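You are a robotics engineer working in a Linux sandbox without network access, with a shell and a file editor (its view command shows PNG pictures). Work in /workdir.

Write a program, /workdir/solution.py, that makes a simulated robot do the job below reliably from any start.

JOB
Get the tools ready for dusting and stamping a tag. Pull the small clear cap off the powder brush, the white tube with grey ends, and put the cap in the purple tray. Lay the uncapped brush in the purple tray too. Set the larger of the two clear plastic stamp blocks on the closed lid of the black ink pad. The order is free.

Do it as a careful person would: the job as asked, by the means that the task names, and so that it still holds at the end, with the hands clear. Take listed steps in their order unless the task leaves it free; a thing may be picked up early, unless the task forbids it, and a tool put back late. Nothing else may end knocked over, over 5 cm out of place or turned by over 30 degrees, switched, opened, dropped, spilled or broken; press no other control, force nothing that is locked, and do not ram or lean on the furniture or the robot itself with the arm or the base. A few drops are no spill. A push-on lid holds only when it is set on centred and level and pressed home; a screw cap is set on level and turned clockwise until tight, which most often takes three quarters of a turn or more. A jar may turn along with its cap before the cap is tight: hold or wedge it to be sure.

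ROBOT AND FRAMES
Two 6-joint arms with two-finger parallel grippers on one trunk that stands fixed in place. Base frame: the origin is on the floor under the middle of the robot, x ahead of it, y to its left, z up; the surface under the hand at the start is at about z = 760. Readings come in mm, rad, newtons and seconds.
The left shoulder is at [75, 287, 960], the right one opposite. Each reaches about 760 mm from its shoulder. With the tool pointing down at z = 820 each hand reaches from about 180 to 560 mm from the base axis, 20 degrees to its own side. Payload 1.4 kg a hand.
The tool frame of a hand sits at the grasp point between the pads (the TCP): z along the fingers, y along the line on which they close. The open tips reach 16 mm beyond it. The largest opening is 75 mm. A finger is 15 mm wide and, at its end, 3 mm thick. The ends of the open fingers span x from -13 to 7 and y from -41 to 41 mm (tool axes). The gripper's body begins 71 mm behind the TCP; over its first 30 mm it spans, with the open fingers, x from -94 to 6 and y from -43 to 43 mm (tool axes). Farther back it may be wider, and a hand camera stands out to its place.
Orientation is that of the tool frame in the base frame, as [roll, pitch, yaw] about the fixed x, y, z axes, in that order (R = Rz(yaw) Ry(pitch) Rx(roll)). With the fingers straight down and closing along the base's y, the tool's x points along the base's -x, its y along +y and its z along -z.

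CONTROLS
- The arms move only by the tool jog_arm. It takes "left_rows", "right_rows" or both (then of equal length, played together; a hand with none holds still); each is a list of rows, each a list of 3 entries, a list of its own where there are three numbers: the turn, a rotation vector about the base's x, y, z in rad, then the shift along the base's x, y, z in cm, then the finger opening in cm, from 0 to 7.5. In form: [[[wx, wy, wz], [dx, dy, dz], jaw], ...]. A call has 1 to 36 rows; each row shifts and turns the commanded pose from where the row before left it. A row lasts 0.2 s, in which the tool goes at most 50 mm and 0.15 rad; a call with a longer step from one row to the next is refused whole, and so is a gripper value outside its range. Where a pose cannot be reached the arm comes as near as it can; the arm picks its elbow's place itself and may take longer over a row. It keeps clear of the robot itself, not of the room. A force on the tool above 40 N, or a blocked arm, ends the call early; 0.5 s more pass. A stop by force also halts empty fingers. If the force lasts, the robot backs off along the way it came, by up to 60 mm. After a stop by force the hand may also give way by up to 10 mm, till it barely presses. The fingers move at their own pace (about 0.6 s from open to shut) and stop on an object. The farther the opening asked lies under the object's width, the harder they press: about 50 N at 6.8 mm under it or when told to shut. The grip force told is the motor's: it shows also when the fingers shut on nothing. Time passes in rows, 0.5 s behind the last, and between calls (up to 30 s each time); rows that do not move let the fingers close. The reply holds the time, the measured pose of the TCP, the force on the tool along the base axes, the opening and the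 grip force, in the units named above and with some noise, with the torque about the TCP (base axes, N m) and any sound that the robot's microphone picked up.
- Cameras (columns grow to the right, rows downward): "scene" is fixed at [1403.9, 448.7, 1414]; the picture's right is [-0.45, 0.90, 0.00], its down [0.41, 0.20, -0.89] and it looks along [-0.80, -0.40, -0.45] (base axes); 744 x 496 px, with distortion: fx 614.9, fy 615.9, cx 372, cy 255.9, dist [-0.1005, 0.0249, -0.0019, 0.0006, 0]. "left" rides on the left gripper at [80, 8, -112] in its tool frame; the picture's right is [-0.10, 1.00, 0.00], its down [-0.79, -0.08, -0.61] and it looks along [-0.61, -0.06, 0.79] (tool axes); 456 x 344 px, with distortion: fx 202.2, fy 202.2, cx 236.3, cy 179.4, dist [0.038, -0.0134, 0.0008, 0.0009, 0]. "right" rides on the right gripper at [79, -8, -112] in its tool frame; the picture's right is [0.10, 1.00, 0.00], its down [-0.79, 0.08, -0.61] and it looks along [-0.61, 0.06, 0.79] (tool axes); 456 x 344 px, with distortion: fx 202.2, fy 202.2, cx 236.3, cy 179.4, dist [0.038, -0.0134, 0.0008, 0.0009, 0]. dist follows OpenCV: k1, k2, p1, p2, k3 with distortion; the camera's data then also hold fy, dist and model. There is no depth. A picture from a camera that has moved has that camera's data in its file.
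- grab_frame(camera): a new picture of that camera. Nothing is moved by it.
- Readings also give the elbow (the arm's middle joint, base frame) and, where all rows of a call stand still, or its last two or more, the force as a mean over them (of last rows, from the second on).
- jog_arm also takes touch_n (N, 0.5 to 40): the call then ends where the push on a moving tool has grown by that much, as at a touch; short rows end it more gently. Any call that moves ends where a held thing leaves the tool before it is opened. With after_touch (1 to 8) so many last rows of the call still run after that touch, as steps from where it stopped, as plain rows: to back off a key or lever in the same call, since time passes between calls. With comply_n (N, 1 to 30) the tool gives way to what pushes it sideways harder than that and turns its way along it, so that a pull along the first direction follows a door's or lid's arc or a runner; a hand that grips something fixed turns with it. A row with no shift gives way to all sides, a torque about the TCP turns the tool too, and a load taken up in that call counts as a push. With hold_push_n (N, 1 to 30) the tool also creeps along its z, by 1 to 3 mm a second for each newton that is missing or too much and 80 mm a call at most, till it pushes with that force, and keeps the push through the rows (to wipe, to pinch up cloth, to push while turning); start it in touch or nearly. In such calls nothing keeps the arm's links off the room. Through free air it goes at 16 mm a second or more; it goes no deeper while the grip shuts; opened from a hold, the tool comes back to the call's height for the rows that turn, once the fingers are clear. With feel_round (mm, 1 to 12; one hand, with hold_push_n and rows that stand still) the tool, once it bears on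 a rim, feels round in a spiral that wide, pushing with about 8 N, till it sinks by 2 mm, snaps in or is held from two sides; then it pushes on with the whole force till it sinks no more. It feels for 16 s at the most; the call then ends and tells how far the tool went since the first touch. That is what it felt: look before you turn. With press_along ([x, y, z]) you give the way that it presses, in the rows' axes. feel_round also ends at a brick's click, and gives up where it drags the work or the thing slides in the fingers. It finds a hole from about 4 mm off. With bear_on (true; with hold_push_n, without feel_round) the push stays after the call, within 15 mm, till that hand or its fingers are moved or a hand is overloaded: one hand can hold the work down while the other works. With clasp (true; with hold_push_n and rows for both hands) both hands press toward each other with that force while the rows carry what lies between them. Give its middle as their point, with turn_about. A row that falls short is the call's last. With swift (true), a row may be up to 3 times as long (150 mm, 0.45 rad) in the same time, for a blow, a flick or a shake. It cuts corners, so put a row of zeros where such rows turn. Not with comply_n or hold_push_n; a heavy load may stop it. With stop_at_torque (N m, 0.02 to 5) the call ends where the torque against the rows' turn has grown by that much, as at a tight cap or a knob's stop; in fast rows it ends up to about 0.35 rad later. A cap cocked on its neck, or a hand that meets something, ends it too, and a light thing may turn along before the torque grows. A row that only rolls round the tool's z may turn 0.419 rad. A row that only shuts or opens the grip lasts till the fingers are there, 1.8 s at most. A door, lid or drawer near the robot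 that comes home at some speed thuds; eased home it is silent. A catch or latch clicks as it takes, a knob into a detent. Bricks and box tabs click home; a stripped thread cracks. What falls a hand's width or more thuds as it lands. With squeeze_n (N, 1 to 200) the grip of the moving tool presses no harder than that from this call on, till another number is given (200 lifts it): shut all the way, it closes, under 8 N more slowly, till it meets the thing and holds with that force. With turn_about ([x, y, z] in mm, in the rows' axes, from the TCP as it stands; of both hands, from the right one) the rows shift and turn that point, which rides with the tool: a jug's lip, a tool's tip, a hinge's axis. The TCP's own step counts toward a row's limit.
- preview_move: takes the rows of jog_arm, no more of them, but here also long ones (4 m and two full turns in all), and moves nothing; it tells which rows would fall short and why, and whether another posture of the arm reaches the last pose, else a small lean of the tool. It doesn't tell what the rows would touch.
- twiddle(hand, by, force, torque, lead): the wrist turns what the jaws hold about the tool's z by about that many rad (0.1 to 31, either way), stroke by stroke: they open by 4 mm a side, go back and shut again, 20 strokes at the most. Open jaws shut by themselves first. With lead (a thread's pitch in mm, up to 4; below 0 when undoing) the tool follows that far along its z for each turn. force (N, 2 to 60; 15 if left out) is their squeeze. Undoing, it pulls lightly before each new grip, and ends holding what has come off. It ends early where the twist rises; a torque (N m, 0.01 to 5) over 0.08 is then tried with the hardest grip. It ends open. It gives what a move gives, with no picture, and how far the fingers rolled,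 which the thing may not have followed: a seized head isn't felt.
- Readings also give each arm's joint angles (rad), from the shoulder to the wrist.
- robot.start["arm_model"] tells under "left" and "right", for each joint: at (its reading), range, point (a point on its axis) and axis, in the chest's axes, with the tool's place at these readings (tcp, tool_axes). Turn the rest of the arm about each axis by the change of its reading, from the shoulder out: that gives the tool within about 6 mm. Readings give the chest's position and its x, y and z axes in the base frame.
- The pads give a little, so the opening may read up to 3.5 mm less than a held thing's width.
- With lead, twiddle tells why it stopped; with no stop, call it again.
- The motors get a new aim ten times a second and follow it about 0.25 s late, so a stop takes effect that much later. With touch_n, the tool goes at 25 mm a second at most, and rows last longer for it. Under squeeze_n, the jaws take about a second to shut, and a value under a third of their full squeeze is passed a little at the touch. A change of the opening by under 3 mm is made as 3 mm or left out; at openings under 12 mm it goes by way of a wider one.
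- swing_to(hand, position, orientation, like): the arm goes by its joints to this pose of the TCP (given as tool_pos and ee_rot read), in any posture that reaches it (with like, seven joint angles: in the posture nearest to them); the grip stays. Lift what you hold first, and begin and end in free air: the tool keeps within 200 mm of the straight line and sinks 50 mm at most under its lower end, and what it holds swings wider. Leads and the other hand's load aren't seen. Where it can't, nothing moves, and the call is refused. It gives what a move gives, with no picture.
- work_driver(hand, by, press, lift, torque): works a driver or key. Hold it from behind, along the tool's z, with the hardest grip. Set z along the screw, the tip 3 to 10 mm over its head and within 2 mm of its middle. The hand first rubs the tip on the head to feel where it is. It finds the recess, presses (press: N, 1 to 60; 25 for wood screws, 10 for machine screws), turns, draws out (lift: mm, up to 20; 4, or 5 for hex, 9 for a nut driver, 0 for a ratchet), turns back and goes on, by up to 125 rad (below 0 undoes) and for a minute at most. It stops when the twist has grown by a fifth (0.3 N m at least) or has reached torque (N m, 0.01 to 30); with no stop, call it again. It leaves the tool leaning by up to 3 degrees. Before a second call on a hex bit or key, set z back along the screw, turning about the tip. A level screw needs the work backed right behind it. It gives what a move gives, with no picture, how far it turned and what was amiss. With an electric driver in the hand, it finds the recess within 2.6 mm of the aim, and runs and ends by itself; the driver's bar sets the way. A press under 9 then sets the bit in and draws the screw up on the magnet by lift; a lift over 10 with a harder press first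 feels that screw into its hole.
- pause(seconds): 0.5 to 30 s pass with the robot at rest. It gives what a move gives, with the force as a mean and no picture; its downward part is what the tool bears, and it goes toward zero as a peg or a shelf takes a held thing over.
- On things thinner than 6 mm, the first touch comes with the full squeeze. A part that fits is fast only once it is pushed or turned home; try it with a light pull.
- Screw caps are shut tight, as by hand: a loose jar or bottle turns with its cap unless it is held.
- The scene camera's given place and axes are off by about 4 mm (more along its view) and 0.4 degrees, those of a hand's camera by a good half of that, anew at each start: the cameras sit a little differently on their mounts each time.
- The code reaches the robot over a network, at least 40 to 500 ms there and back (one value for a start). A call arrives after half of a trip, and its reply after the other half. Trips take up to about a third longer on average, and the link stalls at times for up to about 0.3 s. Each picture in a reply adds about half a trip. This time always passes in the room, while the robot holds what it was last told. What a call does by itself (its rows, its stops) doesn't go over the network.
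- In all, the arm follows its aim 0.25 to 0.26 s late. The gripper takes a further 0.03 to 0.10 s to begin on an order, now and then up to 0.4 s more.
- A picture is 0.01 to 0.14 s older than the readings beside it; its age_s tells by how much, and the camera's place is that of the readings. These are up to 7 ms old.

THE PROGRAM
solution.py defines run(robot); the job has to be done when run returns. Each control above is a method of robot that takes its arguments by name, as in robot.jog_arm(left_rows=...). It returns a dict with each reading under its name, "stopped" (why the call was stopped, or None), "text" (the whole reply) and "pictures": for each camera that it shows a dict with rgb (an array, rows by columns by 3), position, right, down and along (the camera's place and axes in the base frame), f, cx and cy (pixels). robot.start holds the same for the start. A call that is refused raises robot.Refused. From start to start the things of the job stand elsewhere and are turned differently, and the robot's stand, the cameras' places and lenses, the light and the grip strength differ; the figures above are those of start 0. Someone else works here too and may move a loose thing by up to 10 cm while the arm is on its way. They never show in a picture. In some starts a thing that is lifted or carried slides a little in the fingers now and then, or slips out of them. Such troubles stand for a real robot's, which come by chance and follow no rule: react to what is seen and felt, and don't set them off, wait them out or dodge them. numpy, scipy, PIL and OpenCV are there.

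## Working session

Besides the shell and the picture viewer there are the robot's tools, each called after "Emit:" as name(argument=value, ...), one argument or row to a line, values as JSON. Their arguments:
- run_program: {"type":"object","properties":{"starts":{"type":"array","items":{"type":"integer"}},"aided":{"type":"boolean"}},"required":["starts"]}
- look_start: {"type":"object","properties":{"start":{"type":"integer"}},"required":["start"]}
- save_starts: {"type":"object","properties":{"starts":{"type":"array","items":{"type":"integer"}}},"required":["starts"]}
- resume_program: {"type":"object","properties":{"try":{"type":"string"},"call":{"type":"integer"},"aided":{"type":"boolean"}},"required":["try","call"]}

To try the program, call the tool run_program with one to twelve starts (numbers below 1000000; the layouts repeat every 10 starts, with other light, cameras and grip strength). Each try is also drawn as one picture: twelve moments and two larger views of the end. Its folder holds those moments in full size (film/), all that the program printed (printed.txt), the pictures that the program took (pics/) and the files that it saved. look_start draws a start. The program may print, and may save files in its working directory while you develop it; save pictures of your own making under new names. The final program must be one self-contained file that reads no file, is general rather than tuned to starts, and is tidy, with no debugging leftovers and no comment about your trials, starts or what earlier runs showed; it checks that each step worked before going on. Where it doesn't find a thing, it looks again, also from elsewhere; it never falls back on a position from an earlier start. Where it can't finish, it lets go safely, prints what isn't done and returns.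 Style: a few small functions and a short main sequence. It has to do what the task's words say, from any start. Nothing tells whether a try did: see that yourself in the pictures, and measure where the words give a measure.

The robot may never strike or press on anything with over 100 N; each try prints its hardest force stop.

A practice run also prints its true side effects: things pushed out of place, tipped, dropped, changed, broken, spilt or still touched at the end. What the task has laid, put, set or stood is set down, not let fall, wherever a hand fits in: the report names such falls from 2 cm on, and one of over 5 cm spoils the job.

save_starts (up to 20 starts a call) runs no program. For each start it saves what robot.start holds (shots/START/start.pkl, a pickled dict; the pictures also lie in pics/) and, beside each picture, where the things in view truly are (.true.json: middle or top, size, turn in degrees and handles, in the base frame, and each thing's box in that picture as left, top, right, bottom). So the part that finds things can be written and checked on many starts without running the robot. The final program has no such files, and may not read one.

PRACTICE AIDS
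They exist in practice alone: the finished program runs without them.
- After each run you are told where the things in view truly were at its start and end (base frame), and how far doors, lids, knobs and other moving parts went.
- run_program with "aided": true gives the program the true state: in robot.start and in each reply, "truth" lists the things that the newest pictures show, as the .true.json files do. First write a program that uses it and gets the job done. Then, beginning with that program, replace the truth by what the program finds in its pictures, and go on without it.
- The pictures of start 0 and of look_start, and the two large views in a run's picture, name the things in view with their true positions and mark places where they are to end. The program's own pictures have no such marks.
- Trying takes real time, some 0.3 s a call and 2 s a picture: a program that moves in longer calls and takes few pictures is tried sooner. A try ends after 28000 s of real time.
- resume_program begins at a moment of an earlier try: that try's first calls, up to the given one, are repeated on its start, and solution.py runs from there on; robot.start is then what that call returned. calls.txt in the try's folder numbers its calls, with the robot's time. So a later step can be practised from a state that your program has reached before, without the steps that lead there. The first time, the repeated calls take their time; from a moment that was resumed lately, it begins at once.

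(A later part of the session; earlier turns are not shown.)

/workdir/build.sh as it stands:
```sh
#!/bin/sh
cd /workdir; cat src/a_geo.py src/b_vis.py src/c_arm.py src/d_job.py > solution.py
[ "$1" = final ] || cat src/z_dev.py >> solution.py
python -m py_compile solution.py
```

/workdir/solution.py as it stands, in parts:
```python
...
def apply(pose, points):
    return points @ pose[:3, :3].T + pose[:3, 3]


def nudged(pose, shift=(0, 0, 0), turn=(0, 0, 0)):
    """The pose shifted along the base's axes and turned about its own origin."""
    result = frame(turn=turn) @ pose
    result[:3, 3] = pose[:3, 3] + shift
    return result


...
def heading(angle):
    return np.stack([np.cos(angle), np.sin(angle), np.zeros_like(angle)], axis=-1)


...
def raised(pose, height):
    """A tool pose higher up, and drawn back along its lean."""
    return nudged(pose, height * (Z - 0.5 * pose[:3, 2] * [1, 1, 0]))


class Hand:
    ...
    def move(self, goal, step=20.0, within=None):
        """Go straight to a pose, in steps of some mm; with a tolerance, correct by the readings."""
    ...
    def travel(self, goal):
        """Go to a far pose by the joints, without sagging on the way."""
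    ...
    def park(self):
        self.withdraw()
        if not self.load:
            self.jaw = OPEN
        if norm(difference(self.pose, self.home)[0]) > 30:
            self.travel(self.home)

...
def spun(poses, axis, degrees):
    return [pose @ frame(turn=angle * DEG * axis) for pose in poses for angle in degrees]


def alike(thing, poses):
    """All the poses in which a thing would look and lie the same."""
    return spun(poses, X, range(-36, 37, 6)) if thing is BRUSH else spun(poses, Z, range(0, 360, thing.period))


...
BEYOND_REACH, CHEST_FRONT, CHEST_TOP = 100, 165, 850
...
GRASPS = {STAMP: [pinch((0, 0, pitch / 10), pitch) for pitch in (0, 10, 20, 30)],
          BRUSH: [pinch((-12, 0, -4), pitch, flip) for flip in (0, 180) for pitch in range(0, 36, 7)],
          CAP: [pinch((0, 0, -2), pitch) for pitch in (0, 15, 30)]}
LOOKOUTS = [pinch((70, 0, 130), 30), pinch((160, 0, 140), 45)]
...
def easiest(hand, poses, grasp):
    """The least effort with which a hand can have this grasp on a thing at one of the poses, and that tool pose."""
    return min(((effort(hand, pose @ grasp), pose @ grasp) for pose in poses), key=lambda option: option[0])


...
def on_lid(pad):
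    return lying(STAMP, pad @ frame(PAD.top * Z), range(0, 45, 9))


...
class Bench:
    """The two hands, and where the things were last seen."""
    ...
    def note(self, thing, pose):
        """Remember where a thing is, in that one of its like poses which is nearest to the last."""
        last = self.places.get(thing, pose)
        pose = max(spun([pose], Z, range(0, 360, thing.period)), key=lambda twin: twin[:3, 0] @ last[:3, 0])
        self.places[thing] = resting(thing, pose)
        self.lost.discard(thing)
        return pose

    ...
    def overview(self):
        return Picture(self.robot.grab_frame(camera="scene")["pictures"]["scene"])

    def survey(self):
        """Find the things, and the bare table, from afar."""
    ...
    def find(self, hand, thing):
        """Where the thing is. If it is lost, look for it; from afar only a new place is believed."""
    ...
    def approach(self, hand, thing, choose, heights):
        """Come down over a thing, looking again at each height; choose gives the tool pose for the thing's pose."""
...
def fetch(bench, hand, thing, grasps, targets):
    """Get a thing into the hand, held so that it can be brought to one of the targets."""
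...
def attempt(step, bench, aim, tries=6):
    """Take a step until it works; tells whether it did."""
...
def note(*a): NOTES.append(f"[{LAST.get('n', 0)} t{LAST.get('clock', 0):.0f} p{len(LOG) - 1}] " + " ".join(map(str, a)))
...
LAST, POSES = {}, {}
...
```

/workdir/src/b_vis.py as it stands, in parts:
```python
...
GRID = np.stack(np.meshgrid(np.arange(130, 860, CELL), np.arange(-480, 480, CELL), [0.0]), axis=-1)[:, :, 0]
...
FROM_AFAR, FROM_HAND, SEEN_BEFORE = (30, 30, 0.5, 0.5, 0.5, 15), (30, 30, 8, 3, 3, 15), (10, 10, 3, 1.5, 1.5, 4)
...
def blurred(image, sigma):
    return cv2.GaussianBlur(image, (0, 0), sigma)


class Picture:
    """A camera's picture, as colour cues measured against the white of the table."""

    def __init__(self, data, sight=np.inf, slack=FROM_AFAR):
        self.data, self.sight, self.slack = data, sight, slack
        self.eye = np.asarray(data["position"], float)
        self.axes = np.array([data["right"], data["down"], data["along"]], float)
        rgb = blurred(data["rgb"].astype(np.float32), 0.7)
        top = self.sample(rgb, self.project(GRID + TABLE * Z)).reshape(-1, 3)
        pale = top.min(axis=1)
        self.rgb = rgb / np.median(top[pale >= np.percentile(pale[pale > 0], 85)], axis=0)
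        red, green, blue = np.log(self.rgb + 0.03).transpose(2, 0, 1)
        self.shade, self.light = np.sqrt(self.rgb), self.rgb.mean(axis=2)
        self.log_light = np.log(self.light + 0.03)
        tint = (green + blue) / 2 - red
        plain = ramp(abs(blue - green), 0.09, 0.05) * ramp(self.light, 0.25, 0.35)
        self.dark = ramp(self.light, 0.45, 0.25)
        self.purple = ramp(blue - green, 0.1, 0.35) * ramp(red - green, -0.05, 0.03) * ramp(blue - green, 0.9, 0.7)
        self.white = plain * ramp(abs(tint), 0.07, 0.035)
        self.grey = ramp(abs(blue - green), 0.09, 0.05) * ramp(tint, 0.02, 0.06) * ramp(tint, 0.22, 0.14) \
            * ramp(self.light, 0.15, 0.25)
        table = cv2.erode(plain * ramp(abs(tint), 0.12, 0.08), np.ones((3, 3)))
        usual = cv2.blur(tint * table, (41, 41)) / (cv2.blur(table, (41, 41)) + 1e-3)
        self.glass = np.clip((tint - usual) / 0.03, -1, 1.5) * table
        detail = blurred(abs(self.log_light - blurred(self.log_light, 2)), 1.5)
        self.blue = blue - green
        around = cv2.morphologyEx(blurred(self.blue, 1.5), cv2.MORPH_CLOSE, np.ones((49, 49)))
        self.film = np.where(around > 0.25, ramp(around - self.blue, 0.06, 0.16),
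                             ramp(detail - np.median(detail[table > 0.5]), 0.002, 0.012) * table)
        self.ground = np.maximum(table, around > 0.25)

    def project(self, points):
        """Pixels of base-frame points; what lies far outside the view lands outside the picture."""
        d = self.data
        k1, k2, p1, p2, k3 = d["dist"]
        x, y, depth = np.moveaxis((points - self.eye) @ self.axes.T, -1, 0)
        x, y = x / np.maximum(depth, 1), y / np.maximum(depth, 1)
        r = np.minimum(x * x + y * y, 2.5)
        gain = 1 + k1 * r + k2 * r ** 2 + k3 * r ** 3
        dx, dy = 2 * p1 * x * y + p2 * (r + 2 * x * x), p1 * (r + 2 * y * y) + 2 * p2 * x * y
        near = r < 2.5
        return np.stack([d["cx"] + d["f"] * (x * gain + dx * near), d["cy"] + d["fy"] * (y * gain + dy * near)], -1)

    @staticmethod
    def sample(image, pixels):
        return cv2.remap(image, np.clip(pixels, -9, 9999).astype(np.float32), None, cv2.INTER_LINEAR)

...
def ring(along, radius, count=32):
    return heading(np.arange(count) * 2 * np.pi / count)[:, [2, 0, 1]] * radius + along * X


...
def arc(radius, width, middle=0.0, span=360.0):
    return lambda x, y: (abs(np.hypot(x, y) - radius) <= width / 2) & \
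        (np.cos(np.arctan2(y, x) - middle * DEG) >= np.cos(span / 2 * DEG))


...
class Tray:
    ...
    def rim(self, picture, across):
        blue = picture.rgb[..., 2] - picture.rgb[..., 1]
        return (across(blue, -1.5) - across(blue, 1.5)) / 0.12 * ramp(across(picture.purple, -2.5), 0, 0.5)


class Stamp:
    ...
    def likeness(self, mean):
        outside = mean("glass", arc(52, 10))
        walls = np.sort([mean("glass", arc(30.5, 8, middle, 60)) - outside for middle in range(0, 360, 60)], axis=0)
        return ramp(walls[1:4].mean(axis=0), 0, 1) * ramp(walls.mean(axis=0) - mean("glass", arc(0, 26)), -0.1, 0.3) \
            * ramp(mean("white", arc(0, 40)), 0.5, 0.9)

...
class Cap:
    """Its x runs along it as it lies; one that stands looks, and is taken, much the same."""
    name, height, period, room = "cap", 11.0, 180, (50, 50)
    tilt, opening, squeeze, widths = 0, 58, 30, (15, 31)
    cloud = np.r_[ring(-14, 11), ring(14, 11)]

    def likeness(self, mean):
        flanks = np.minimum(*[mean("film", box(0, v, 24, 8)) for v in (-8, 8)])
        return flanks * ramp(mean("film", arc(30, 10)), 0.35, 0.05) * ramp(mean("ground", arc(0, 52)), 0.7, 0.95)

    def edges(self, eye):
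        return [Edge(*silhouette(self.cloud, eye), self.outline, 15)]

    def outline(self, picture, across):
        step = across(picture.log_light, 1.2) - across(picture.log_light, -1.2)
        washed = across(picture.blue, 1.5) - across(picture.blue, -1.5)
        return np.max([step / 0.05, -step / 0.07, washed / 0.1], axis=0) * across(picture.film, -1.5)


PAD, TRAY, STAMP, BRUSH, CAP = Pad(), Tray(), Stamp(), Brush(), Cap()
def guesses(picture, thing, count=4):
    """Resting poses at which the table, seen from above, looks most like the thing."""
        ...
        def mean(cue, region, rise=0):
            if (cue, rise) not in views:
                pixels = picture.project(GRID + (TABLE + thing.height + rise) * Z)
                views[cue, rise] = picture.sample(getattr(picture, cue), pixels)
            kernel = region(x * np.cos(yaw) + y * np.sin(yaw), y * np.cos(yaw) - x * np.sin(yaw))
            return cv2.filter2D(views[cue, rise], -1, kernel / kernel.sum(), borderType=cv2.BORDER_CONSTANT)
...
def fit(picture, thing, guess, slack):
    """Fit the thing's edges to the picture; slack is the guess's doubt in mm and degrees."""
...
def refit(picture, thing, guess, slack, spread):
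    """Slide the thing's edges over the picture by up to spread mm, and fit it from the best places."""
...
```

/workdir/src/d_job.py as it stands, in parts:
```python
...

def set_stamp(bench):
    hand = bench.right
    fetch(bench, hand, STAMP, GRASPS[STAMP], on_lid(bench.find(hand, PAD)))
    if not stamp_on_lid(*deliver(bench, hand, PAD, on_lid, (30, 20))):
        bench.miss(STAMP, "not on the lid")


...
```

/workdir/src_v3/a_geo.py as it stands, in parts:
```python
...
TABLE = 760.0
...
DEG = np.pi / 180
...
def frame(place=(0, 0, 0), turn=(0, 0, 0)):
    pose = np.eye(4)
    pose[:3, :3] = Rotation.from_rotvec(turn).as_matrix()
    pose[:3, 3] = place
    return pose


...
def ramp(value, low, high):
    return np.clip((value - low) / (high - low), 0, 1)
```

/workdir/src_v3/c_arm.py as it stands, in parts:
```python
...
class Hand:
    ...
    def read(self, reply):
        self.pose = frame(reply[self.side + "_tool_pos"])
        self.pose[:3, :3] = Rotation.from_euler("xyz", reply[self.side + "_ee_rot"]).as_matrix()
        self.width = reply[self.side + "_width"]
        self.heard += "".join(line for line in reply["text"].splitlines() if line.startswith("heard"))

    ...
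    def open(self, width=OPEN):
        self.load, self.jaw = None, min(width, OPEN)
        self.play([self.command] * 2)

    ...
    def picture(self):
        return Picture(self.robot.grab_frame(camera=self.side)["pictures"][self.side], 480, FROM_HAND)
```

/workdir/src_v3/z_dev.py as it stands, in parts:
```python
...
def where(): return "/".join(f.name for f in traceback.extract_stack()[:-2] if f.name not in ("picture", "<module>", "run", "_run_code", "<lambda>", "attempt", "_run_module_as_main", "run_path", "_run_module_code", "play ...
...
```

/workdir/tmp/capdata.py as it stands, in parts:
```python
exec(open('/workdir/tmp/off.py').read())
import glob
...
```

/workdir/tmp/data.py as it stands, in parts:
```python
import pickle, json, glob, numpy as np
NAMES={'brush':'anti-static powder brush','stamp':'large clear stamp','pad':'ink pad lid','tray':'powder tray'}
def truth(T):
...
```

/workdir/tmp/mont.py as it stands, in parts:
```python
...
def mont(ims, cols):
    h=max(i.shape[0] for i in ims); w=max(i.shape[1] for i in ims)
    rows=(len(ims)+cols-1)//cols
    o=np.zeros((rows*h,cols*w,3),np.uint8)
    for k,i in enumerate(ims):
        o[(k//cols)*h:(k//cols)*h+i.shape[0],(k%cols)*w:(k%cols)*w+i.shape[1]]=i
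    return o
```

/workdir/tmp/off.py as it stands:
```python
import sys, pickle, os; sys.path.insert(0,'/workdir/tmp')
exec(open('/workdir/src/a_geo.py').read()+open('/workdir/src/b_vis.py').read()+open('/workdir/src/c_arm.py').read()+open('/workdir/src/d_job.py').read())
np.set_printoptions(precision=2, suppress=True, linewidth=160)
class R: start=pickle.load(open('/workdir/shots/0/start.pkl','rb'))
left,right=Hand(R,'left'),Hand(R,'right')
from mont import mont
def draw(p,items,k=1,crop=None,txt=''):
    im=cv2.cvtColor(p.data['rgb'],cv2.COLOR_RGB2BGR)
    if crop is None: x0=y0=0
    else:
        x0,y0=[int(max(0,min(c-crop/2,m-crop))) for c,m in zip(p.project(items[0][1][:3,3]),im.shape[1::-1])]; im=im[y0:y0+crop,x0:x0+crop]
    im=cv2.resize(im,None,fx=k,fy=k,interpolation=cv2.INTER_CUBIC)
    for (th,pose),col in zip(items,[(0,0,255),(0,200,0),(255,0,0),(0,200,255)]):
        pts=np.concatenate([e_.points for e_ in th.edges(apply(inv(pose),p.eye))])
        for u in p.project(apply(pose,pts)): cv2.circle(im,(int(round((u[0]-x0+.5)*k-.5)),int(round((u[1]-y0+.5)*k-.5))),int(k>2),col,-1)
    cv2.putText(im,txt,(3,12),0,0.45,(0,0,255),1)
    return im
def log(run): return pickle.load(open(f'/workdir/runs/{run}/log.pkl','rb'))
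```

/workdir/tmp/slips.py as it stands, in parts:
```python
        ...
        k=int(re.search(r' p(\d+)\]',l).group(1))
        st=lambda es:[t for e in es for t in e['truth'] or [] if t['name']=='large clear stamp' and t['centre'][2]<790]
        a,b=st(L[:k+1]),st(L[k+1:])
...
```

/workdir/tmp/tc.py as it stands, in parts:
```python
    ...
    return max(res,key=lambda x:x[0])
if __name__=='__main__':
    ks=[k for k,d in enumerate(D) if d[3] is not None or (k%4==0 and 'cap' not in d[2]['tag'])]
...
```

View /workdir/tmp/m0.png

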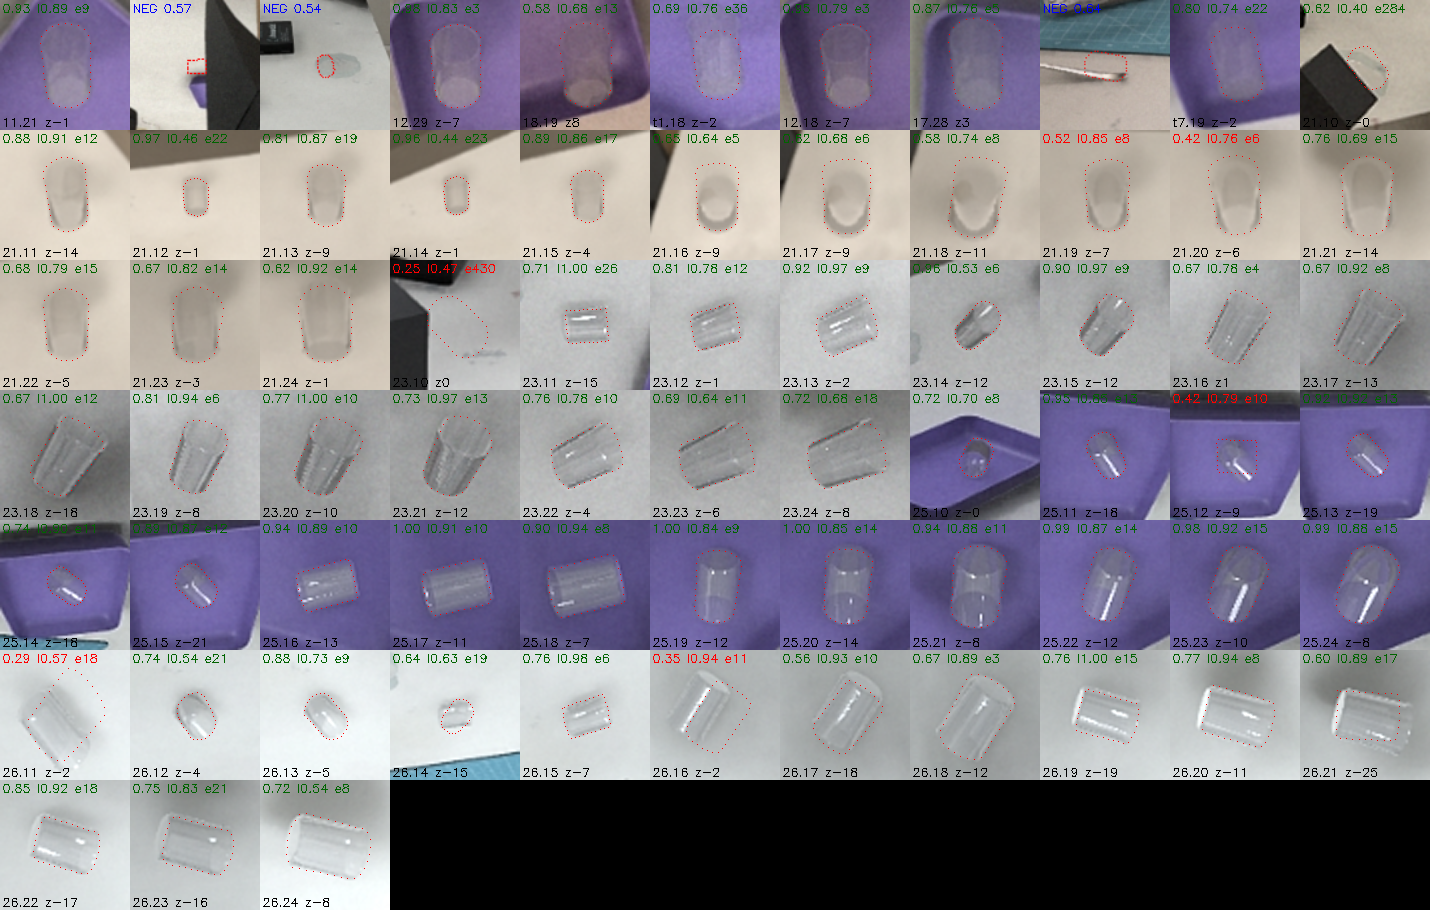

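```bash
cd /workdir && python - <<'E'
s=open('src/b_vis.py').read()
a=s.index('class Picture:'); b=s.index('    def project(self')
s=s[:a]+'''class Picture:
    """A camera's picture, as colour cues measured against the white of the table."""

    def __init__(self, data, sight=np.inf, slack=FROM_AFAR):
        self.data, self.sight, self.slack = data, sight, slack
        self.eye = np.asarray(data["position"], float)
        self.axes = np.array([data["right"], data["down"], data["along"]], float)
        rgb = blurred(data["rgb"].astype(np.float32), 0.7)
        top = self.sample(rgb, self.project(GRID + TABLE * Z)).reshape(-1, 3)
        pale = top.min(axis=1)
        self.rgb = rgb / np.median(top[pale >= np.percentile(pale[pale > 0], 85)], axis=0)
        self.shade, self.light = np.sqrt(self.rgb), self.rgb.mean(axis=2)
        self.log_light = np.log(self.light + 0.03)
        red, green, blue = np.log(self.rgb + 0.03).transpose(2, 0, 1)
        self.blue, tint = blue - green, (green + blue) / 2 - red
        neutral = ramp(abs(self.blue), 0.09, 0.05)
        plain = neutral * ramp(self.light, 0.25, 0.35)
        self.dark = ramp(self.light, 0.45, 0.25)
        self.purple = ramp(self.blue, 0.1, 0.35) * ramp(self.blue, 0.9, 0.7) * ramp(red - green, -0.05, 0.03)
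        self.white = plain * ramp(abs(tint), 0.07, 0.035)
        self.grey = neutral * ramp(tint, 0.02, 0.06) * ramp(tint, 0.22, 0.14) * ramp(self.light, 0.15, 0.25)
        self.find_clear_plastic(tint, cv2.erode(plain * ramp(abs(tint), 0.12, 0.08), np.ones((3, 3))))

    def find_clear_plastic(self, tint, table):
        """The stamp's glass tints the table and is pale on black; the cap's film streaks it and washes out purple."""
        usual = cv2.blur(tint * table, (41, 41)) / (cv2.blur(table, (41, 41)) + 1e-3)
        gloss = cv2.morphologyEx(self.light, cv2.MORPH_OPEN, np.ones((13, 13)))
        black = cv2.erode(np.float32(gloss < 0.3), np.ones((5, 5)))
        self.glass = np.where(black, ramp(self.light - gloss, 0.02, 0.15) * 1.5, np.clip((tint - usual) / 0.03, -1, 1.5) * table)
        detail = blurred(abs(self.log_light - blurred(self.log_light, 2)), 1.5)
        streaks = ramp(detail - np.median(detail[table > 0.5]), 0.002, 0.012) * table
        around = cv2.morphologyEx(blurred(self.blue, 1.5), cv2.MORPH_CLOSE, np.ones((49, 49)))
        self.film = np.where(around > 0.25, ramp(around - self.blue, 0.06, 0.16), streaks)
        self.white_or_black, self.white_or_purple = np.maximum(self.white, black), np.maximum(table, around > 0.25)

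'''+s[b:]
s=s.replace('''        blue = picture.rgb[..., 2] - picture.rgb[..., 1]
        return (across(blue''','''        blue = picture.rgb[..., 2] - picture.rgb[..., 1]
        return (across(blue''')
s=s.replace('ramp(mean("white", arc(0, 40)), 0.5, 0.9)','ramp(mean("white_or_black", arc(0, 40)), 0.5, 0.9)')
s=s.replace('''        return flanks * ramp(mean("film", arc(30, 10)), 0.35, 0.05) * ramp(mean("ground", arc(0, 52)), 0.7, 0.95)''','''        alone = ramp(mean("film", arc(30, 10)), 0.35, 0.05) * ramp(mean("white_or_purple", arc(0, 52)), 0.7, 0.95)
        return ramp(flanks * alone, 0.35, 0.95)''')
s=s.replace('np.r_[ring(-14, 11), ring(14, 11)]','np.r_[ring(-13.5, 10.2), ring(13.5, 10.2)]').replace('self.outline, 15)','self.outline, 8)')
open('src/b_vis.py','w').write(s)
E
cat > tmp/ts.py <<'E'
exec(open('/workdir/tmp/off.py').read())
import glob
from multiprocessing import Pool
D=[]
for d in sorted(sum([glob.glob(f'/workdir/runs/{n}_start*') for n in sys.argv[1].split(',')],[])):
    r=d.split('/')[-1]
    for i,e in enumerate(log(r)):
        t=[t for t in e['truth'] or [] if t['name']=='large clear stamp']
        if t and e['tag'].startswith(('set_stamp','place','_probe')) and 'deliver/approach' not in e['tag']: D.append((r,i,e,t[0]))
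def one(k):
    r,i,e,t=D[k]; p=Picture(e['data'],*((480,FROM_HAND) if e['cam']!='scene' else ()))
    res=[]
    for l,g in guesses(p,STAMP):
        s=fit(p,STAMP,g,p.slack); res.append((s.support*ramp(l,-0.2,0.3),l,s.support,s.pose))
    true=frame(t['centre'],t['yaw']*DEG*Z)
    s=refit(p,STAMP,true,FROM_HAND,30)
    pad=[q for q in e['truth'] if q['name']=='ink pad lid']
    n=refit(p,STAMP,frame(np.add(pad[0]['centre'],[0,0,11.5])),FROM_HAND,30).support if pad and norm(np.subtract(pad[0]['centre'],t['centre']))>110 and e['cam']!='scene' else None
    return max(res,key=lambda x:x[0]),s,n
if __name__=='__main__':
    with Pool(2) as P: R_=P.map(one,range(len(D)))
    ims=[]
    for (r,i,e,t),((m,l,s,pose),s2,n) in zip(D,R_):
        p=Picture(e['data']); err=norm(pose[:2,3]-t['centre'][:2])
        if t['centre'][2]>769 or m<.62 or err>30:
            ims.append(cv2.resize(draw(p,[(STAMP,s2.pose),(STAMP,pose)],1,120),(160,160))); cv2.putText(ims[-1],f'{m:.2f} l{l:.2f} e{err:.0f} r{s2.support:.2f}',(2,12),0,0.4,(0,0,255) if m<.55 else (0,180,0),1); cv2.putText(ims[-1],f'{r[1:3]}_{r[9:]}.{i} z{s2.pose[2,3]-t["centre"][2]:.0f} t{t["tilt"]}',(2,154),0,0.4,(255,100,0),1)
    print(len(D),len(ims),'empty lid',np.sort([x[2] for x in R_ if x[2] is not None]))
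    cv2.imwrite('/workdir/tmp/m0.png',mont(ims,9))
E
OMP_NUM_THREADS=1 python tmp/ts.py 018,019
```

```text
29 27 empty lid [0.19 0.29 0.31 0.33 0.35 0.36 0.4  0.41 0.44 0.45 0.48 0.5  0.55 0.59]
```

View /workdir/tmp/m0.png

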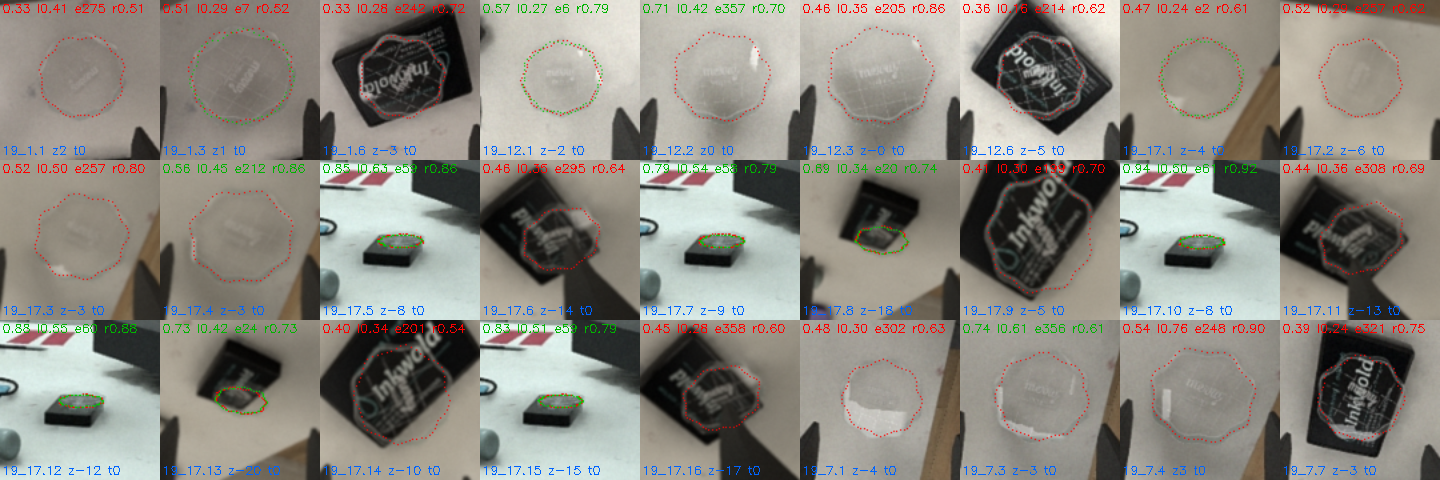

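```bash
cd /workdir && python - <<'E'
s=open('src/b_vis.py').read()
s=s.replace('''        gloss = cv2.morphologyEx(self.light, cv2.MORPH_OPEN, np.ones((13, 13)))
        black = cv2.erode(np.float32(gloss < 0.3), np.ones((5, 5)))
        self.glass = np.where(black, ramp(self.light - gloss, 0.02, 0.15) * 1.5, np.clip((tint - usual) / 0.03, -1, 1.5) * table)
''','''        self.glass = np.clip((tint - usual) / 0.03, -1, 1.5) * table
''').replace("self.white_or_black, self.white_or_purple = np.maximum(self.white, black), np.maximum(table, around > 0.25)","self.white_or_purple = np.maximum(table, around > 0.25)").replace('"white_or_black"','"white"')
open('src/b_vis.py','w').write(s)
E
cat > tmp/z_lean.py <<'E'

def _probe(robot):
    bench = Bench(robot); bench.survey(); left, right = bench.hands
    rng = np.random.default_rng(int(robot.start["left_tool_pos"][0] * 10))
    def true():
        for t in LAST["truth"]:
            if t["name"] == "large clear stamp":
                p = [q for q in LAST["truth"] if q["name"] == "ink pad lid"]
                note("stamp", t["centre"], t["tilt"], apply(inv(frame(p[0]["centre"], p[0]["yaw"] * DEG * Z)), np.array(t["centre"])).round() if p else ""); return np.array(t["centre"])
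    def go(bench): fetch(bench, right, STAMP, GRASPS[STAMP], on_lid(bench.find(right, PAD)))
    attempt(go, bench, "fetch")
    choose = lambda pose: easiest(right, alike(STAMP, on_lid(pose)), inv(right.held))[1]
    pad, tool = bench.approach(right, PAD, choose, (30,))
    way = heading(rng.uniform(50, 170) * DEG); d = apply(inv(pad), pad[:3, 3] + way)
    edge = min(47 / abs(d[0]), 32.5 / abs(d[1])); off = rng.uniform(-8, 28)
    right.move(nudged(raised(tool, 30), way * (edge + off)), within=2); note("drop", round(off))
    right.open(); robot.pause(seconds=2); right.park(); bench.overview(); c = true()
    for k in range(3):
        cost, tool = easiest(right, spun([frame([*pad[:2, 3], TABLE])], Z, rng.uniform(0, 360, 24)), LOOKOUTS[0])
        right.travel(tool); right.picture(); c = true()
    for k in range(3):
        cost, tool = easiest(right, spun([frame(c)], Z, rng.uniform(0, 360, 6)), GRASPS[STAMP][k % 2])
        if cost < BEYOND_REACH:
            for h in 75, 45, 25:
                right.travel(raised(tool, h)); right.picture()
            right.move(raised(tool, 75))
    right.park()
_run = _probe
E
./build.sh && cat tmp/z_lean.py >> solution.py
```

```text
(no output)
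```

Emit:
run_program(
  starts=[30,33,34,36,38,39],
  aided=true,
)

```text
start 30: the program ran to its end; ended at 84 s after 58 calls; force stops 0; side effects: none; picture: runs/021_start30/film.png
truly, at the start (base frame, mm): anti-static powder brush middle [472.0, -137.0, 776.0], turned -143.0 degrees; powder tray top [607.0, 162.0, 763.0], turned 83.0 degrees; large clear stamp middle [394.0, -18.0, 766.0], turned 178.0 degrees; ink pad lid middle [290.0, -191.0, 772.0], turned -135.0 degrees; watermark ink pad middle [290.0, -191.0, 767.0], turned -135.0 degrees; brush cap middle [494.0, -187.0, 774.0], turned -143.0 degrees; heat tool switch middle [531.0, -357.0, 792.0], turned to -0.0 degrees (shut 0.0, open -22.0); heat tool middle [539.0, -397.0, 792.0], turned -35.0 degrees; powder tray middle [607.0, 162.0, 770.0], turned 83.0 degrees; cross-lock tweezers middle [507.0, -493.0, 770.0], turned -51.0 degrees; tweezer arm middle [489.0, -485.0, 768.0], turned to -0.0 degrees (shut 0.0, open 4.0); wire stand middle [593.0, -435.0, 773.0], turned to -0.0 degrees (shut 0.0, open 62.0); right powder box latch middle [712.0, -239.0, 811.0], turned to -0.0 degrees (shut 0.0, open 100.0); craft mat middle [672.0, -318.0, 761.0], turned -135.0 degrees; powder box lid middle [741.0, -151.0, 815.0], turned -108.0 degrees; embossing powder box middle [741.0, -151.0, 789.0], turned -108.0 degrees
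truly, at the end (base frame, mm): anti-static powder brush middle [472.0, -137.0, 776.0], turned -143.0 degrees; powder tray top [607.0, 162.0, 763.0], turned 83.0 degrees; large clear stamp middle [262.0, -181.0, 784.0], turned -148.0 degrees; ink pad lid middle [290.0, -191.0, 772.0], turned -135.0 degrees; watermark ink pad middle [290.0, -191.0, 767.0], turned -135.0 degrees; heat tool switch middle [531.0, -357.0, 792.0], turned to -0.0 degrees (shut 0.0, open -22.0); heat tool middle [539.0, -397.0, 792.0], turned -35.0 degrees; tweezer arm middle [489.0, -485.0, 768.0], turned to -0.0 degrees (shut 0.0, open 4.0); cross-lock tweezers middle [507.0, -493.0, 770.0], turned -51.0 degrees; heat tool cord middle [399.0, -616.0, 768.0]; gel pen middle [162.0, -621.0, 764.0], turned -137.0 degrees; brush cap middle [494.0, -187.0, 774.0], turned -143.0 degrees; wire stand middle [593.0, -435.0, 773.0], turned to -0.0 degrees (shut 0.0, open 62.0); gel pen middle [226.0, -705.0, 764.0], turned -128.0 degrees; card strip middle [35.0, -672.0, 760.0], turned -132.0 degrees; card strip middle [81.0, -718.0, 760.0], turned -137.0 degrees
truly, parts that move: heat tool switch turns from 0 (shut) to -22 (open) degrees: -0 at the start, -0 to -0 on the way, -0 at the end; tweezer arm turns from 0 (shut) to 4 (open) degrees: -0 at the start, -0 to -0 on the way, -0 at the end; wire stand turns from 0 (shut) to 62 (open) degrees: -0 at the start, -0 to -0 on the way, -0 at the end; right powder box latch turns from 0 (shut) to 100 (open) degrees: -0 at the start, -0 to -0 on the way, -0 at the end; left powder box latch turns from 0 (shut) to 100 (open) degrees: -0 at the start, -0 to -0 on the way, -0 at the end

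start 33: the program ran to its end; ended at 95 s after 59 calls; force stops 0; side effects: none; picture: runs/021_start33/film.png
truly, at the start (base frame, mm): anti-static powder brush middle [472.0, -137.0, 776.0], turned -143.0 degrees; powder tray top [532.0, 168.0, 763.0], turned -21.0 degrees; large clear stamp middle [369.0, 47.0, 766.0], turned -142.0 degrees; ink pad lid middle [290.0, -191.0, 772.0], turned -135.0 degrees; gel pen middle [162.0, -621.0, 764.0], turned -137.0 degrees; heat tool cord middle [399.0, -616.0, 768.0]; powder tray middle [532.0, 168.0, 770.0], turned -21.0 degrees; tweezer arm middle [489.0, -485.0, 768.0], turned to -0.0 degrees (shut 0.0, open 4.0); cross-lock tweezers middle [507.0, -493.0, 770.0], turned -51.0 degrees; gel pen middle [226.0, -705.0, 764.0], turned -128.0 degrees; heat tool middle [539.0, -397.0, 792.0], turned -35.0 degrees; heat tool switch middle [531.0, -357.0, 792.0], turned to -0.0 degrees (shut 0.0, open -22.0); watermark ink pad middle [290.0, -191.0, 767.0], turned -135.0 degrees; card strip middle [35.0, -672.0, 760.0], turned -132.0 degrees; card strip middle [81.0, -718.0, 760.0], turned -137.0 degrees; wire stand middle [593.0, -435.0, 773.0], turned to -0.0 degrees (shut 0.0, open 62.0)
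truly, at the end (base frame, mm): anti-static powder brush middle [472.0, -137.0, 776.0], turned -143.0 degrees; powder tray top [532.0, 168.0, 763.0], turned -21.0 degrees; large clear stamp middle [239.0, -174.0, 774.0], turned -155.0 degrees; ink pad lid middle [291.0, -192.0, 772.0], turned -134.0 degrees; watermark ink pad middle [291.0, -192.0, 767.0], turned -134.0 degrees; tweezer arm middle [489.0, -485.0, 768.0], turned to -0.0 degrees (shut 0.0, open 4.0); heat tool middle [539.0, -397.0, 792.0], turned -35.0 degrees; heat tool switch middle [531.0, -357.0, 792.0], turned to -0.0 degrees (shut 0.0, open -22.0); cross-lock tweezers middle [507.0, -493.0, 770.0], turned -51.0 degrees; heat tool cord middle [399.0, -616.0, 768.0]; gel pen middle [162.0, -621.0, 764.0], turned -137.0 degrees; brush cap middle [494.0, -187.0, 774.0], turned -143.0 degrees; wire stand middle [593.0, -435.0, 773.0], turned to -0.0 degrees (shut 0.0, open 62.0); gel pen middle [226.0, -705.0, 764.0], turned -128.0 degrees; powder tray middle [532.0, 168.0, 770.0], turned -21.0 degrees; card strip middle [35.0, -672.0, 760.0], turned -132.0 degrees
truly, parts that move: tweezer arm turns from 0 (shut) to 4 (open) degrees: -0 at the start, -0 to -0 on the way, -0 at the end; heat tool switch turns from 0 (shut) to -22 (open) degrees: -0 at the start, -0 to -0 on the way, -0 at the end; wire stand turns from 0 (shut) to 62 (open) degrees: -0 at the start, -0 to -0 on the way, -0 at the end; left powder box latch turns from 0 (shut) to 100 (open) degrees: -0 at the start, -0 to -0 on the way, -0 at the end; right powder box latch turns from 0 (shut) to 100 (open) degrees: -0 at the start, -0 to -0 on the way, -0 at the end

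start 34: the program ran to its end; ended at 110 s after 64 calls; force stops 0; side effects: none; picture: runs/021_start34/film.png
truly, at the start (base frame, mm): anti-static powder brush middle [542.0, -66.0, 776.0], turned -143.0 degrees; powder tray top [662.0, 228.0, 763.0], turned 59.0 degrees; large clear stamp middle [392.0, 82.0, 766.0], turned 131.0 degrees; ink pad lid middle [361.0, -120.0, 772.0], turned -135.0 degrees; watermark ink pad middle [361.0, -120.0, 767.0], turned -135.0 degrees; brush cap middle [565.0, -116.0, 774.0], turned -143.0 degrees; heat tool switch middle [602.0, -286.0, 792.0], turned to -0.0 degrees (shut 0.0, open -22.0); heat tool middle [610.0, -326.0, 792.0], turned -35.0 degrees; powder tray middle [662.0, 228.0, 770.0], turned 59.0 degrees; tweezer arm middle [560.0, -414.0, 768.0], turned to -0.0 degrees (shut 0.0, open 4.0); cross-lock tweezers middle [577.0, -422.0, 770.0], turned -51.0 degrees
truly, at the end (base frame, mm): anti-static powder brush middle [542.0, -66.0, 776.0], turned -143.0 degrees; powder tray top [662.0, 228.0, 763.0], turned 59.0 degrees; large clear stamp middle [315.0, -92.0, 774.0], turned 92.0 degrees; ink pad lid middle [361.0, -121.0, 772.0], turned -134.0 degrees; gel pen middle [233.0, -550.0, 764.0], turned -137.0 degrees; heat tool cord middle [470.0, -545.0, 768.0]; gel pen middle [296.0, -634.0, 764.0], turned -128.0 degrees; watermark ink pad middle [361.0, -121.0, 767.0], turned -134.0 degrees; tweezer arm middle [560.0, -414.0, 768.0], turned to -0.0 degrees (shut 0.0, open 4.0); cross-lock tweezers middle [577.0, -422.0, 770.0], turned -51.0 degrees; card strip middle [152.0, -647.0, 760.0], turned -137.0 degrees; heat tool middle [610.0, -326.0, 792.0], turned -35.0 degrees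; heat tool switch middle [602.0, -286.0, 792.0], turned to -0.0 degrees (shut 0.0, open -22.0); brush cap middle [565.0, -116.0, 774.0], turned -143.0 degrees; punch lever middle [318.0, -785.0, 818.0], turned to -0.0 degrees (shut 0.0, open 18.0); circle punch middle [317.0, -784.0, 785.0], turned 135.0 degrees
truly, parts that move: heat tool switch turns from 0 (shut) to -22 (open) degrees: -0 at the start, -0 to -0 on the way, -0 at the end; tweezer arm turns from 0 (shut) to 4 (open) degrees: -0 at the start, -0 to -0 on the way, -0 at the end; wire stand turns from 0 (shut) to 62 (open) degrees: -0 at the start, -0 to -0 on the way, -0 at the end; punch lever turns from 0 (shut) to 18 (open) degrees: -0 at the start, -0 to -0 on the way, -0 at the end; right powder box latch turns from 0 (shut) to 100 (open) degrees: -0 at the start, -0 to -0 on the way, -0 at the end

start 36: the program ran to its end; ended at 107 s after 64 calls; force stops 0; side effects: none; picture: runs/021_start36/film.png
truly, at the start (base frame, mm): anti-static powder brush middle [507.0, -102.0, 776.0], turned -143.0 degrees; powder tray top [589.0, 244.0, 763.0], turned -159.0 degrees; large clear stamp middle [366.0, 47.0, 766.0], turned 91.0 degrees; ink pad lid middle [325.0, -155.0, 772.0], turned -135.0 degrees; gel pen middle [197.0, -585.0, 764.0], turned -137.0 degrees; heat tool cord middle [434.0, -581.0, 768.0]; powder tray middle [589.0, 244.0, 770.0], turned -159.0 degrees; gel pen middle [261.0, -669.0, 764.0], turned -128.0 degrees; tweezer arm middle [525.0, -450.0, 768.0], turned to -0.0 degrees (shut 0.0, open 4.0); cross-lock tweezers middle [542.0, -458.0, 770.0], turned -51.0 degrees; heat tool middle [575.0, -362.0, 792.0], turned -35.0 degrees;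 card strip middle [71.0, -636.0, 760.0], turned -132.0 degrees; card strip middle [117.0, -682.0, 760.0], turned -137.0 degrees; watermark ink pad middle [325.0, -155.0, 767.0], turned -135.0 degrees; heat tool switch middle [566.0, -321.0, 792.0], turned to -0.0 degrees (shut 0.0, open -22.0); wire stand middle [628.0, -400.0, 773.0], turned to -0.0 degrees (shut 0.0, open 62.0)
truly, at the end (base frame, mm): anti-static powder brush middle [507.0, -102.0, 776.0], turned -143.0 degrees; powder tray top [589.0, 244.0, 763.0], turned -159.0 degrees; large clear stamp middle [348.0, -83.0, 773.0], turned 153.0 degrees; ink pad lid middle [326.0, -157.0, 772.0], turned -136.0 degrees; gel pen middle [197.0, -585.0, 764.0], turned -137.0 degrees; watermark ink pad middle [326.0, -157.0, 767.0], turned -136.0 degrees; heat tool cord middle [434.0, -581.0, 768.0]; tweezer arm middle [525.0, -450.0, 768.0], turned to -0.0 degrees (shut 0.0, open 4.0); cross-lock tweezers middle [542.0, -458.0, 770.0], turned -51.0 degrees; heat tool middle [575.0, -362.0, 792.0], turned -35.0 degrees; heat tool switch middle [566.0, -321.0, 792.0], turned to -0.0 degrees (shut 0.0, open -22.0); gel pen middle [261.0, -669.0, 764.0], turned -128.0 degrees; card strip middle [71.0, -636.0, 760.0], turned -132.0 degrees; brush cap middle [529.0, -151.0, 774.0], turned -143.0 degrees; card strip middle [117.0, -682.0, 760.0], turned -137.0 degrees; powder tray middle [589.0, 244.0, 770.0], turned -159.0 degrees
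truly, parts that move: tweezer arm turns from 0 (shut) to 4 (open) degrees: -0 at the start, -0 to -0 on the way, -0 at the end; heat tool switch turns from 0 (shut) to -22 (open) degrees: -0 at the start, -0 to -0 on the way, -0 at the end; wire stand turns from 0 (shut) to 62 (open) degrees: -0 at the start, -0 to -0 on the way, -0 at the end; left powder box latch turns from 0 (shut) to 100 (open) degrees: -0 at the start, -0 to -0 on the way, -0 at the end; right powder box latch turns from 0 (shut) to 100 (open) degrees: -0 at the start, -0 to -0 on the way, -0 at the end
Setback while trying to fetch: the large stamp has moved

start 38: the program ran to its end; ended at 96 s after 53 calls; force stops 0; side effects: none; picture: runs/021_start38/film.png
truly, at the start (base frame, mm): anti-static powder brush middle [507.0, -102.0, 776.0], turned -143.0 degrees; powder tray top [517.0, 173.0, 763.0], turned 125.0 degrees; large clear stamp middle [254.0, -90.0, 766.0], turned -107.0 degrees; ink pad lid middle [325.0, -155.0, 772.0], turned -135.0 degrees; gel pen middle [197.0, -585.0, 764.0], turned -137.0 degrees; heat tool cord middle [434.0, -581.0, 768.0]; gel pen middle [261.0, -669.0, 764.0], turned -128.0 degrees; powder tray middle [517.0, 173.0, 770.0], turned 125.0 degrees; card strip middle [71.0, -636.0, 760.0], turned -132.0 degrees; tweezer arm middle [525.0, -450.0, 768.0], turned to -0.0 degrees (shut 0.0, open 4.0); card strip middle [117.0, -682.0, 760.0], turned -137.0 degrees; cross-lock tweezers middle [542.0, -458.0, 770.0], turned -51.0 degrees; watermark ink pad middle [325.0, -155.0, 767.0], turned -135.0 degrees; heat tool middle [575.0, -362.0, 792.0], turned -35.0 degrees; heat tool switch middle [566.0, -321.0, 792.0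], turned to -0.0 degrees (shut 0.0, open -22.0); punch lever middle [283.0, -820.0, 818.0], turned to -0.0 degrees (shut 0.0, open 18.0)
truly, at the end (base frame, mm): anti-static powder brush middle [507.0, -102.0, 776.0], turned -143.0 degrees; powder tray top [517.0, 173.0, 763.0], turned 125.0 degrees; large clear stamp middle [297.0, -114.0, 775.0], turned -89.0 degrees; ink pad lid middle [326.0, -156.0, 772.0], turned -135.0 degrees; gel pen middle [197.0, -585.0, 764.0], turned -137.0 degrees; watermark ink pad middle [326.0, -156.0, 767.0], turned -135.0 degrees; heat tool cord middle [434.0, -581.0, 768.0]; tweezer arm middle [525.0, -450.0, 768.0], turned to -0.0 degrees (shut 0.0, open 4.0); cross-lock tweezers middle [542.0, -458.0, 770.0], turned -51.0 degrees; heat tool middle [575.0, -362.0, 792.0], turned -35.0 degrees; heat tool switch middle [566.0, -321.0, 792.0], turned to -0.0 degrees (shut 0.0, open -22.0); gel pen middle [261.0, -669.0, 764.0], turned -128.0 degrees; powder tray middle [517.0, 173.0, 770.0], turned 125.0 degrees; card strip middle [71.0, -636.0, 760.0], turned -132.0 degrees; brush cap middle [529.0, -151.0, 774.0], turned -143.0 degrees; card strip middle [117.0, -682.0, 760.0], turned -137.0 degrees
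truly, parts that move: tweezer arm turns from 0 (shut) to 4 (open) degrees: -0 at the start, -0 to -0 on the way, -0 at the end; heat tool switch turns from 0 (shut) to -22 (open) degrees: -0 at the start, -0 to -0 on the way, -0 at the end; punch lever turns from 0 (shut) to 18 (open) degrees: -0 at the start, -0 to -0 on the way, -0 at the end; wire stand turns from 0 (shut) to 62 (open) degrees: -0 at the start, -0 to -0 on the way, -0 at the end; right powder box latch turns from 0 (shut) to 100 (open) degrees: -0 at the start, -0 to -0 on the way, -0 at the end

start 39: the program ran to its end; ended at 83 s after 57 calls; force stops 0; side effects: none; picture: runs/021_start39/film.png
truly, at the start (base frame, mm): anti-static powder brush middle [472.0, -137.0, 776.0], turned -143.0 degrees; powder tray top [626.0, 128.0, 763.0], turned -145.0 degrees; large clear stamp middle [386.0, 28.0, 766.0], turned 72.0 degrees; ink pad lid middle [290.0, -191.0, 772.0], turned -135.0 degrees; gel pen middle [162.0, -621.0, 764.0], turned -137.0 degrees; heat tool cord middle [399.0, -616.0, 768.0]; gel pen middle [226.0, -704.0, 764.0], turned -128.0 degrees; tweezer arm middle [489.0, -485.0, 768.0], turned to -0.0 degrees (shut 0.0, open 4.0); cross-lock tweezers middle [507.0, -493.0, 770.0], turned -51.0 degrees; heat tool middle [539.0, -397.0, 792.0], turned -35.0 degrees; card strip middle [35.0, -672.0, 760.0], turned -132.0 degrees; heat tool switch middle [531.0, -357.0, 792.0], turned to -0.0 degrees (shut 0.0, open -22.0); card strip middle [81.0, -718.0, 760.0], turned -137.0 degrees; watermark ink pad middle [290.0, -191.0, 767.0], turned -135.0 degrees; powder tray middle [626.0, 128.0, 770.0], turned -145.0 degrees; wire stand middle [593.0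, -435.0, 773.0], turned to -0.0 degrees (shut 0.0, open 62.0)
truly, at the end (base frame, mm): anti-static powder brush middle [472.0, -137.0, 776.0], turned -143.0 degrees; powder tray top [626.0, 128.0, 763.0], turned -145.0 degrees; large clear stamp middle [241.0, -172.0, 775.0], turned 66.0 degrees; ink pad lid middle [290.0, -191.0, 772.0], turned -135.0 degrees; watermark ink pad middle [290.0, -191.0, 767.0], turned -135.0 degrees; tweezer arm middle [489.0, -485.0, 768.0], turned to -0.0 degrees (shut 0.0, open 4.0); cross-lock tweezers middle [507.0, -493.0, 770.0], turned -51.0 degrees; heat tool middle [539.0, -397.0, 792.0], turned -35.0 degrees; heat tool switch middle [531.0, -357.0, 792.0], turned to -0.0 degrees (shut 0.0, open -22.0); gel pen middle [162.0, -621.0, 764.0], turned -137.0 degrees; heat tool cord middle [399.0, -616.0, 768.0]; brush cap middle [494.0, -187.0, 774.0], turned -143.0 degrees; wire stand middle [593.0, -435.0, 773.0], turned to -0.0 degrees (shut 0.0, open 62.0); gel pen middle [226.0, -704.0, 764.0], turned -128.0 degrees; card strip middle [35.0, -672.0, 760.0], turned -132.0 degrees; card strip middle [81.0, -718.0, 760.0], turned -137.0 degrees
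truly, parts that move: tweezer arm turns from 0 (shut) to 4 (open) degrees: -0 at the start, -0 to -0 on the way, -0 at the end; heat tool switch turns from 0 (shut) to -22 (open) degrees: -0 at the start, -0 to -0 on the way, -0 at the end; wire stand turns from 0 (shut) to 62 (open) degrees: -0 at the start, -0 to -0 on the way, -0 at the end; punch lever turns from 0 (shut) to 18 (open) degrees: -0 at the start, -0 to -0 on the way, -0 at the end; left powder box latch turns from 0 (shut) to 100 (open) degrees: -0 at the start, -0 to -0 on the way, -0 at the end; right powder box latch turns from 0 (shut) to 100 (open) degrees: -0 at the start, -0 to -0 on the way, -0 at the end
```

```bash
cd /workdir && for s in 30 33 34 36 38 39; do grep -h -E "drop|\] stamp" runs/021_start$s/notes.txt | sed -n '1p;3p' | cut -d']' -f2- | tr '\n' ' '; echo; done; python - <<'E'
exec(open('tmp/off.py').read())
ims=[]
for s in 30,33,34,36,38,39:
    L=log(f'021_start{s}'); n=0
    for i,e in enumerate(L):
        t=[t for t in e['truth'] or [] if t['name']=='large clear stamp']
        if e['tag'] in('_probe','_probe/overview') and t and n<10:
            n+=1
            p=Picture(e['data']); u=p.project(np.array(t[0]['centre'])).round().astype(int)
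            a=np.pad(cv2.cvtColor(e['data']['rgb'],cv2.COLOR_RGB2BGR),((100,100),(100,100),(0,0)))[u[1]+30:u[1]+170,u[0]+30:u[0]+170].copy()
            cv2.putText(a,f'{s}.{i}',(2,12),0,0.4,(0,0,255),1); ims.append(a)
    ims+=[ims[0]*0]*(10-n)
cv2.imwrite('tmp/m0.png',mont(ims,10)); print(len(ims))
E
```

```text
 drop -4  stamp [262.0, -181.0, 784.0] 0 [ 13. -27.  12.] 
 drop -1  stamp [239.0, -174.0, 774.0] 21 [ 23. -50.   2.] 
 drop 10  stamp [315.0, -92.0, 774.0] 19 [ 11. -53.   2.] 
 drop 12  stamp [348.0, -83.0, 773.0] 19 [-67. -38.   1.] 
 drop 15  stamp [297.0, -114.0, 775.0] 21 [ -9. -50.   3.] 
 drop 13  stamp [241.0, -172.0, 775.0] 22 [ 21. -48.   3.] 
60
```

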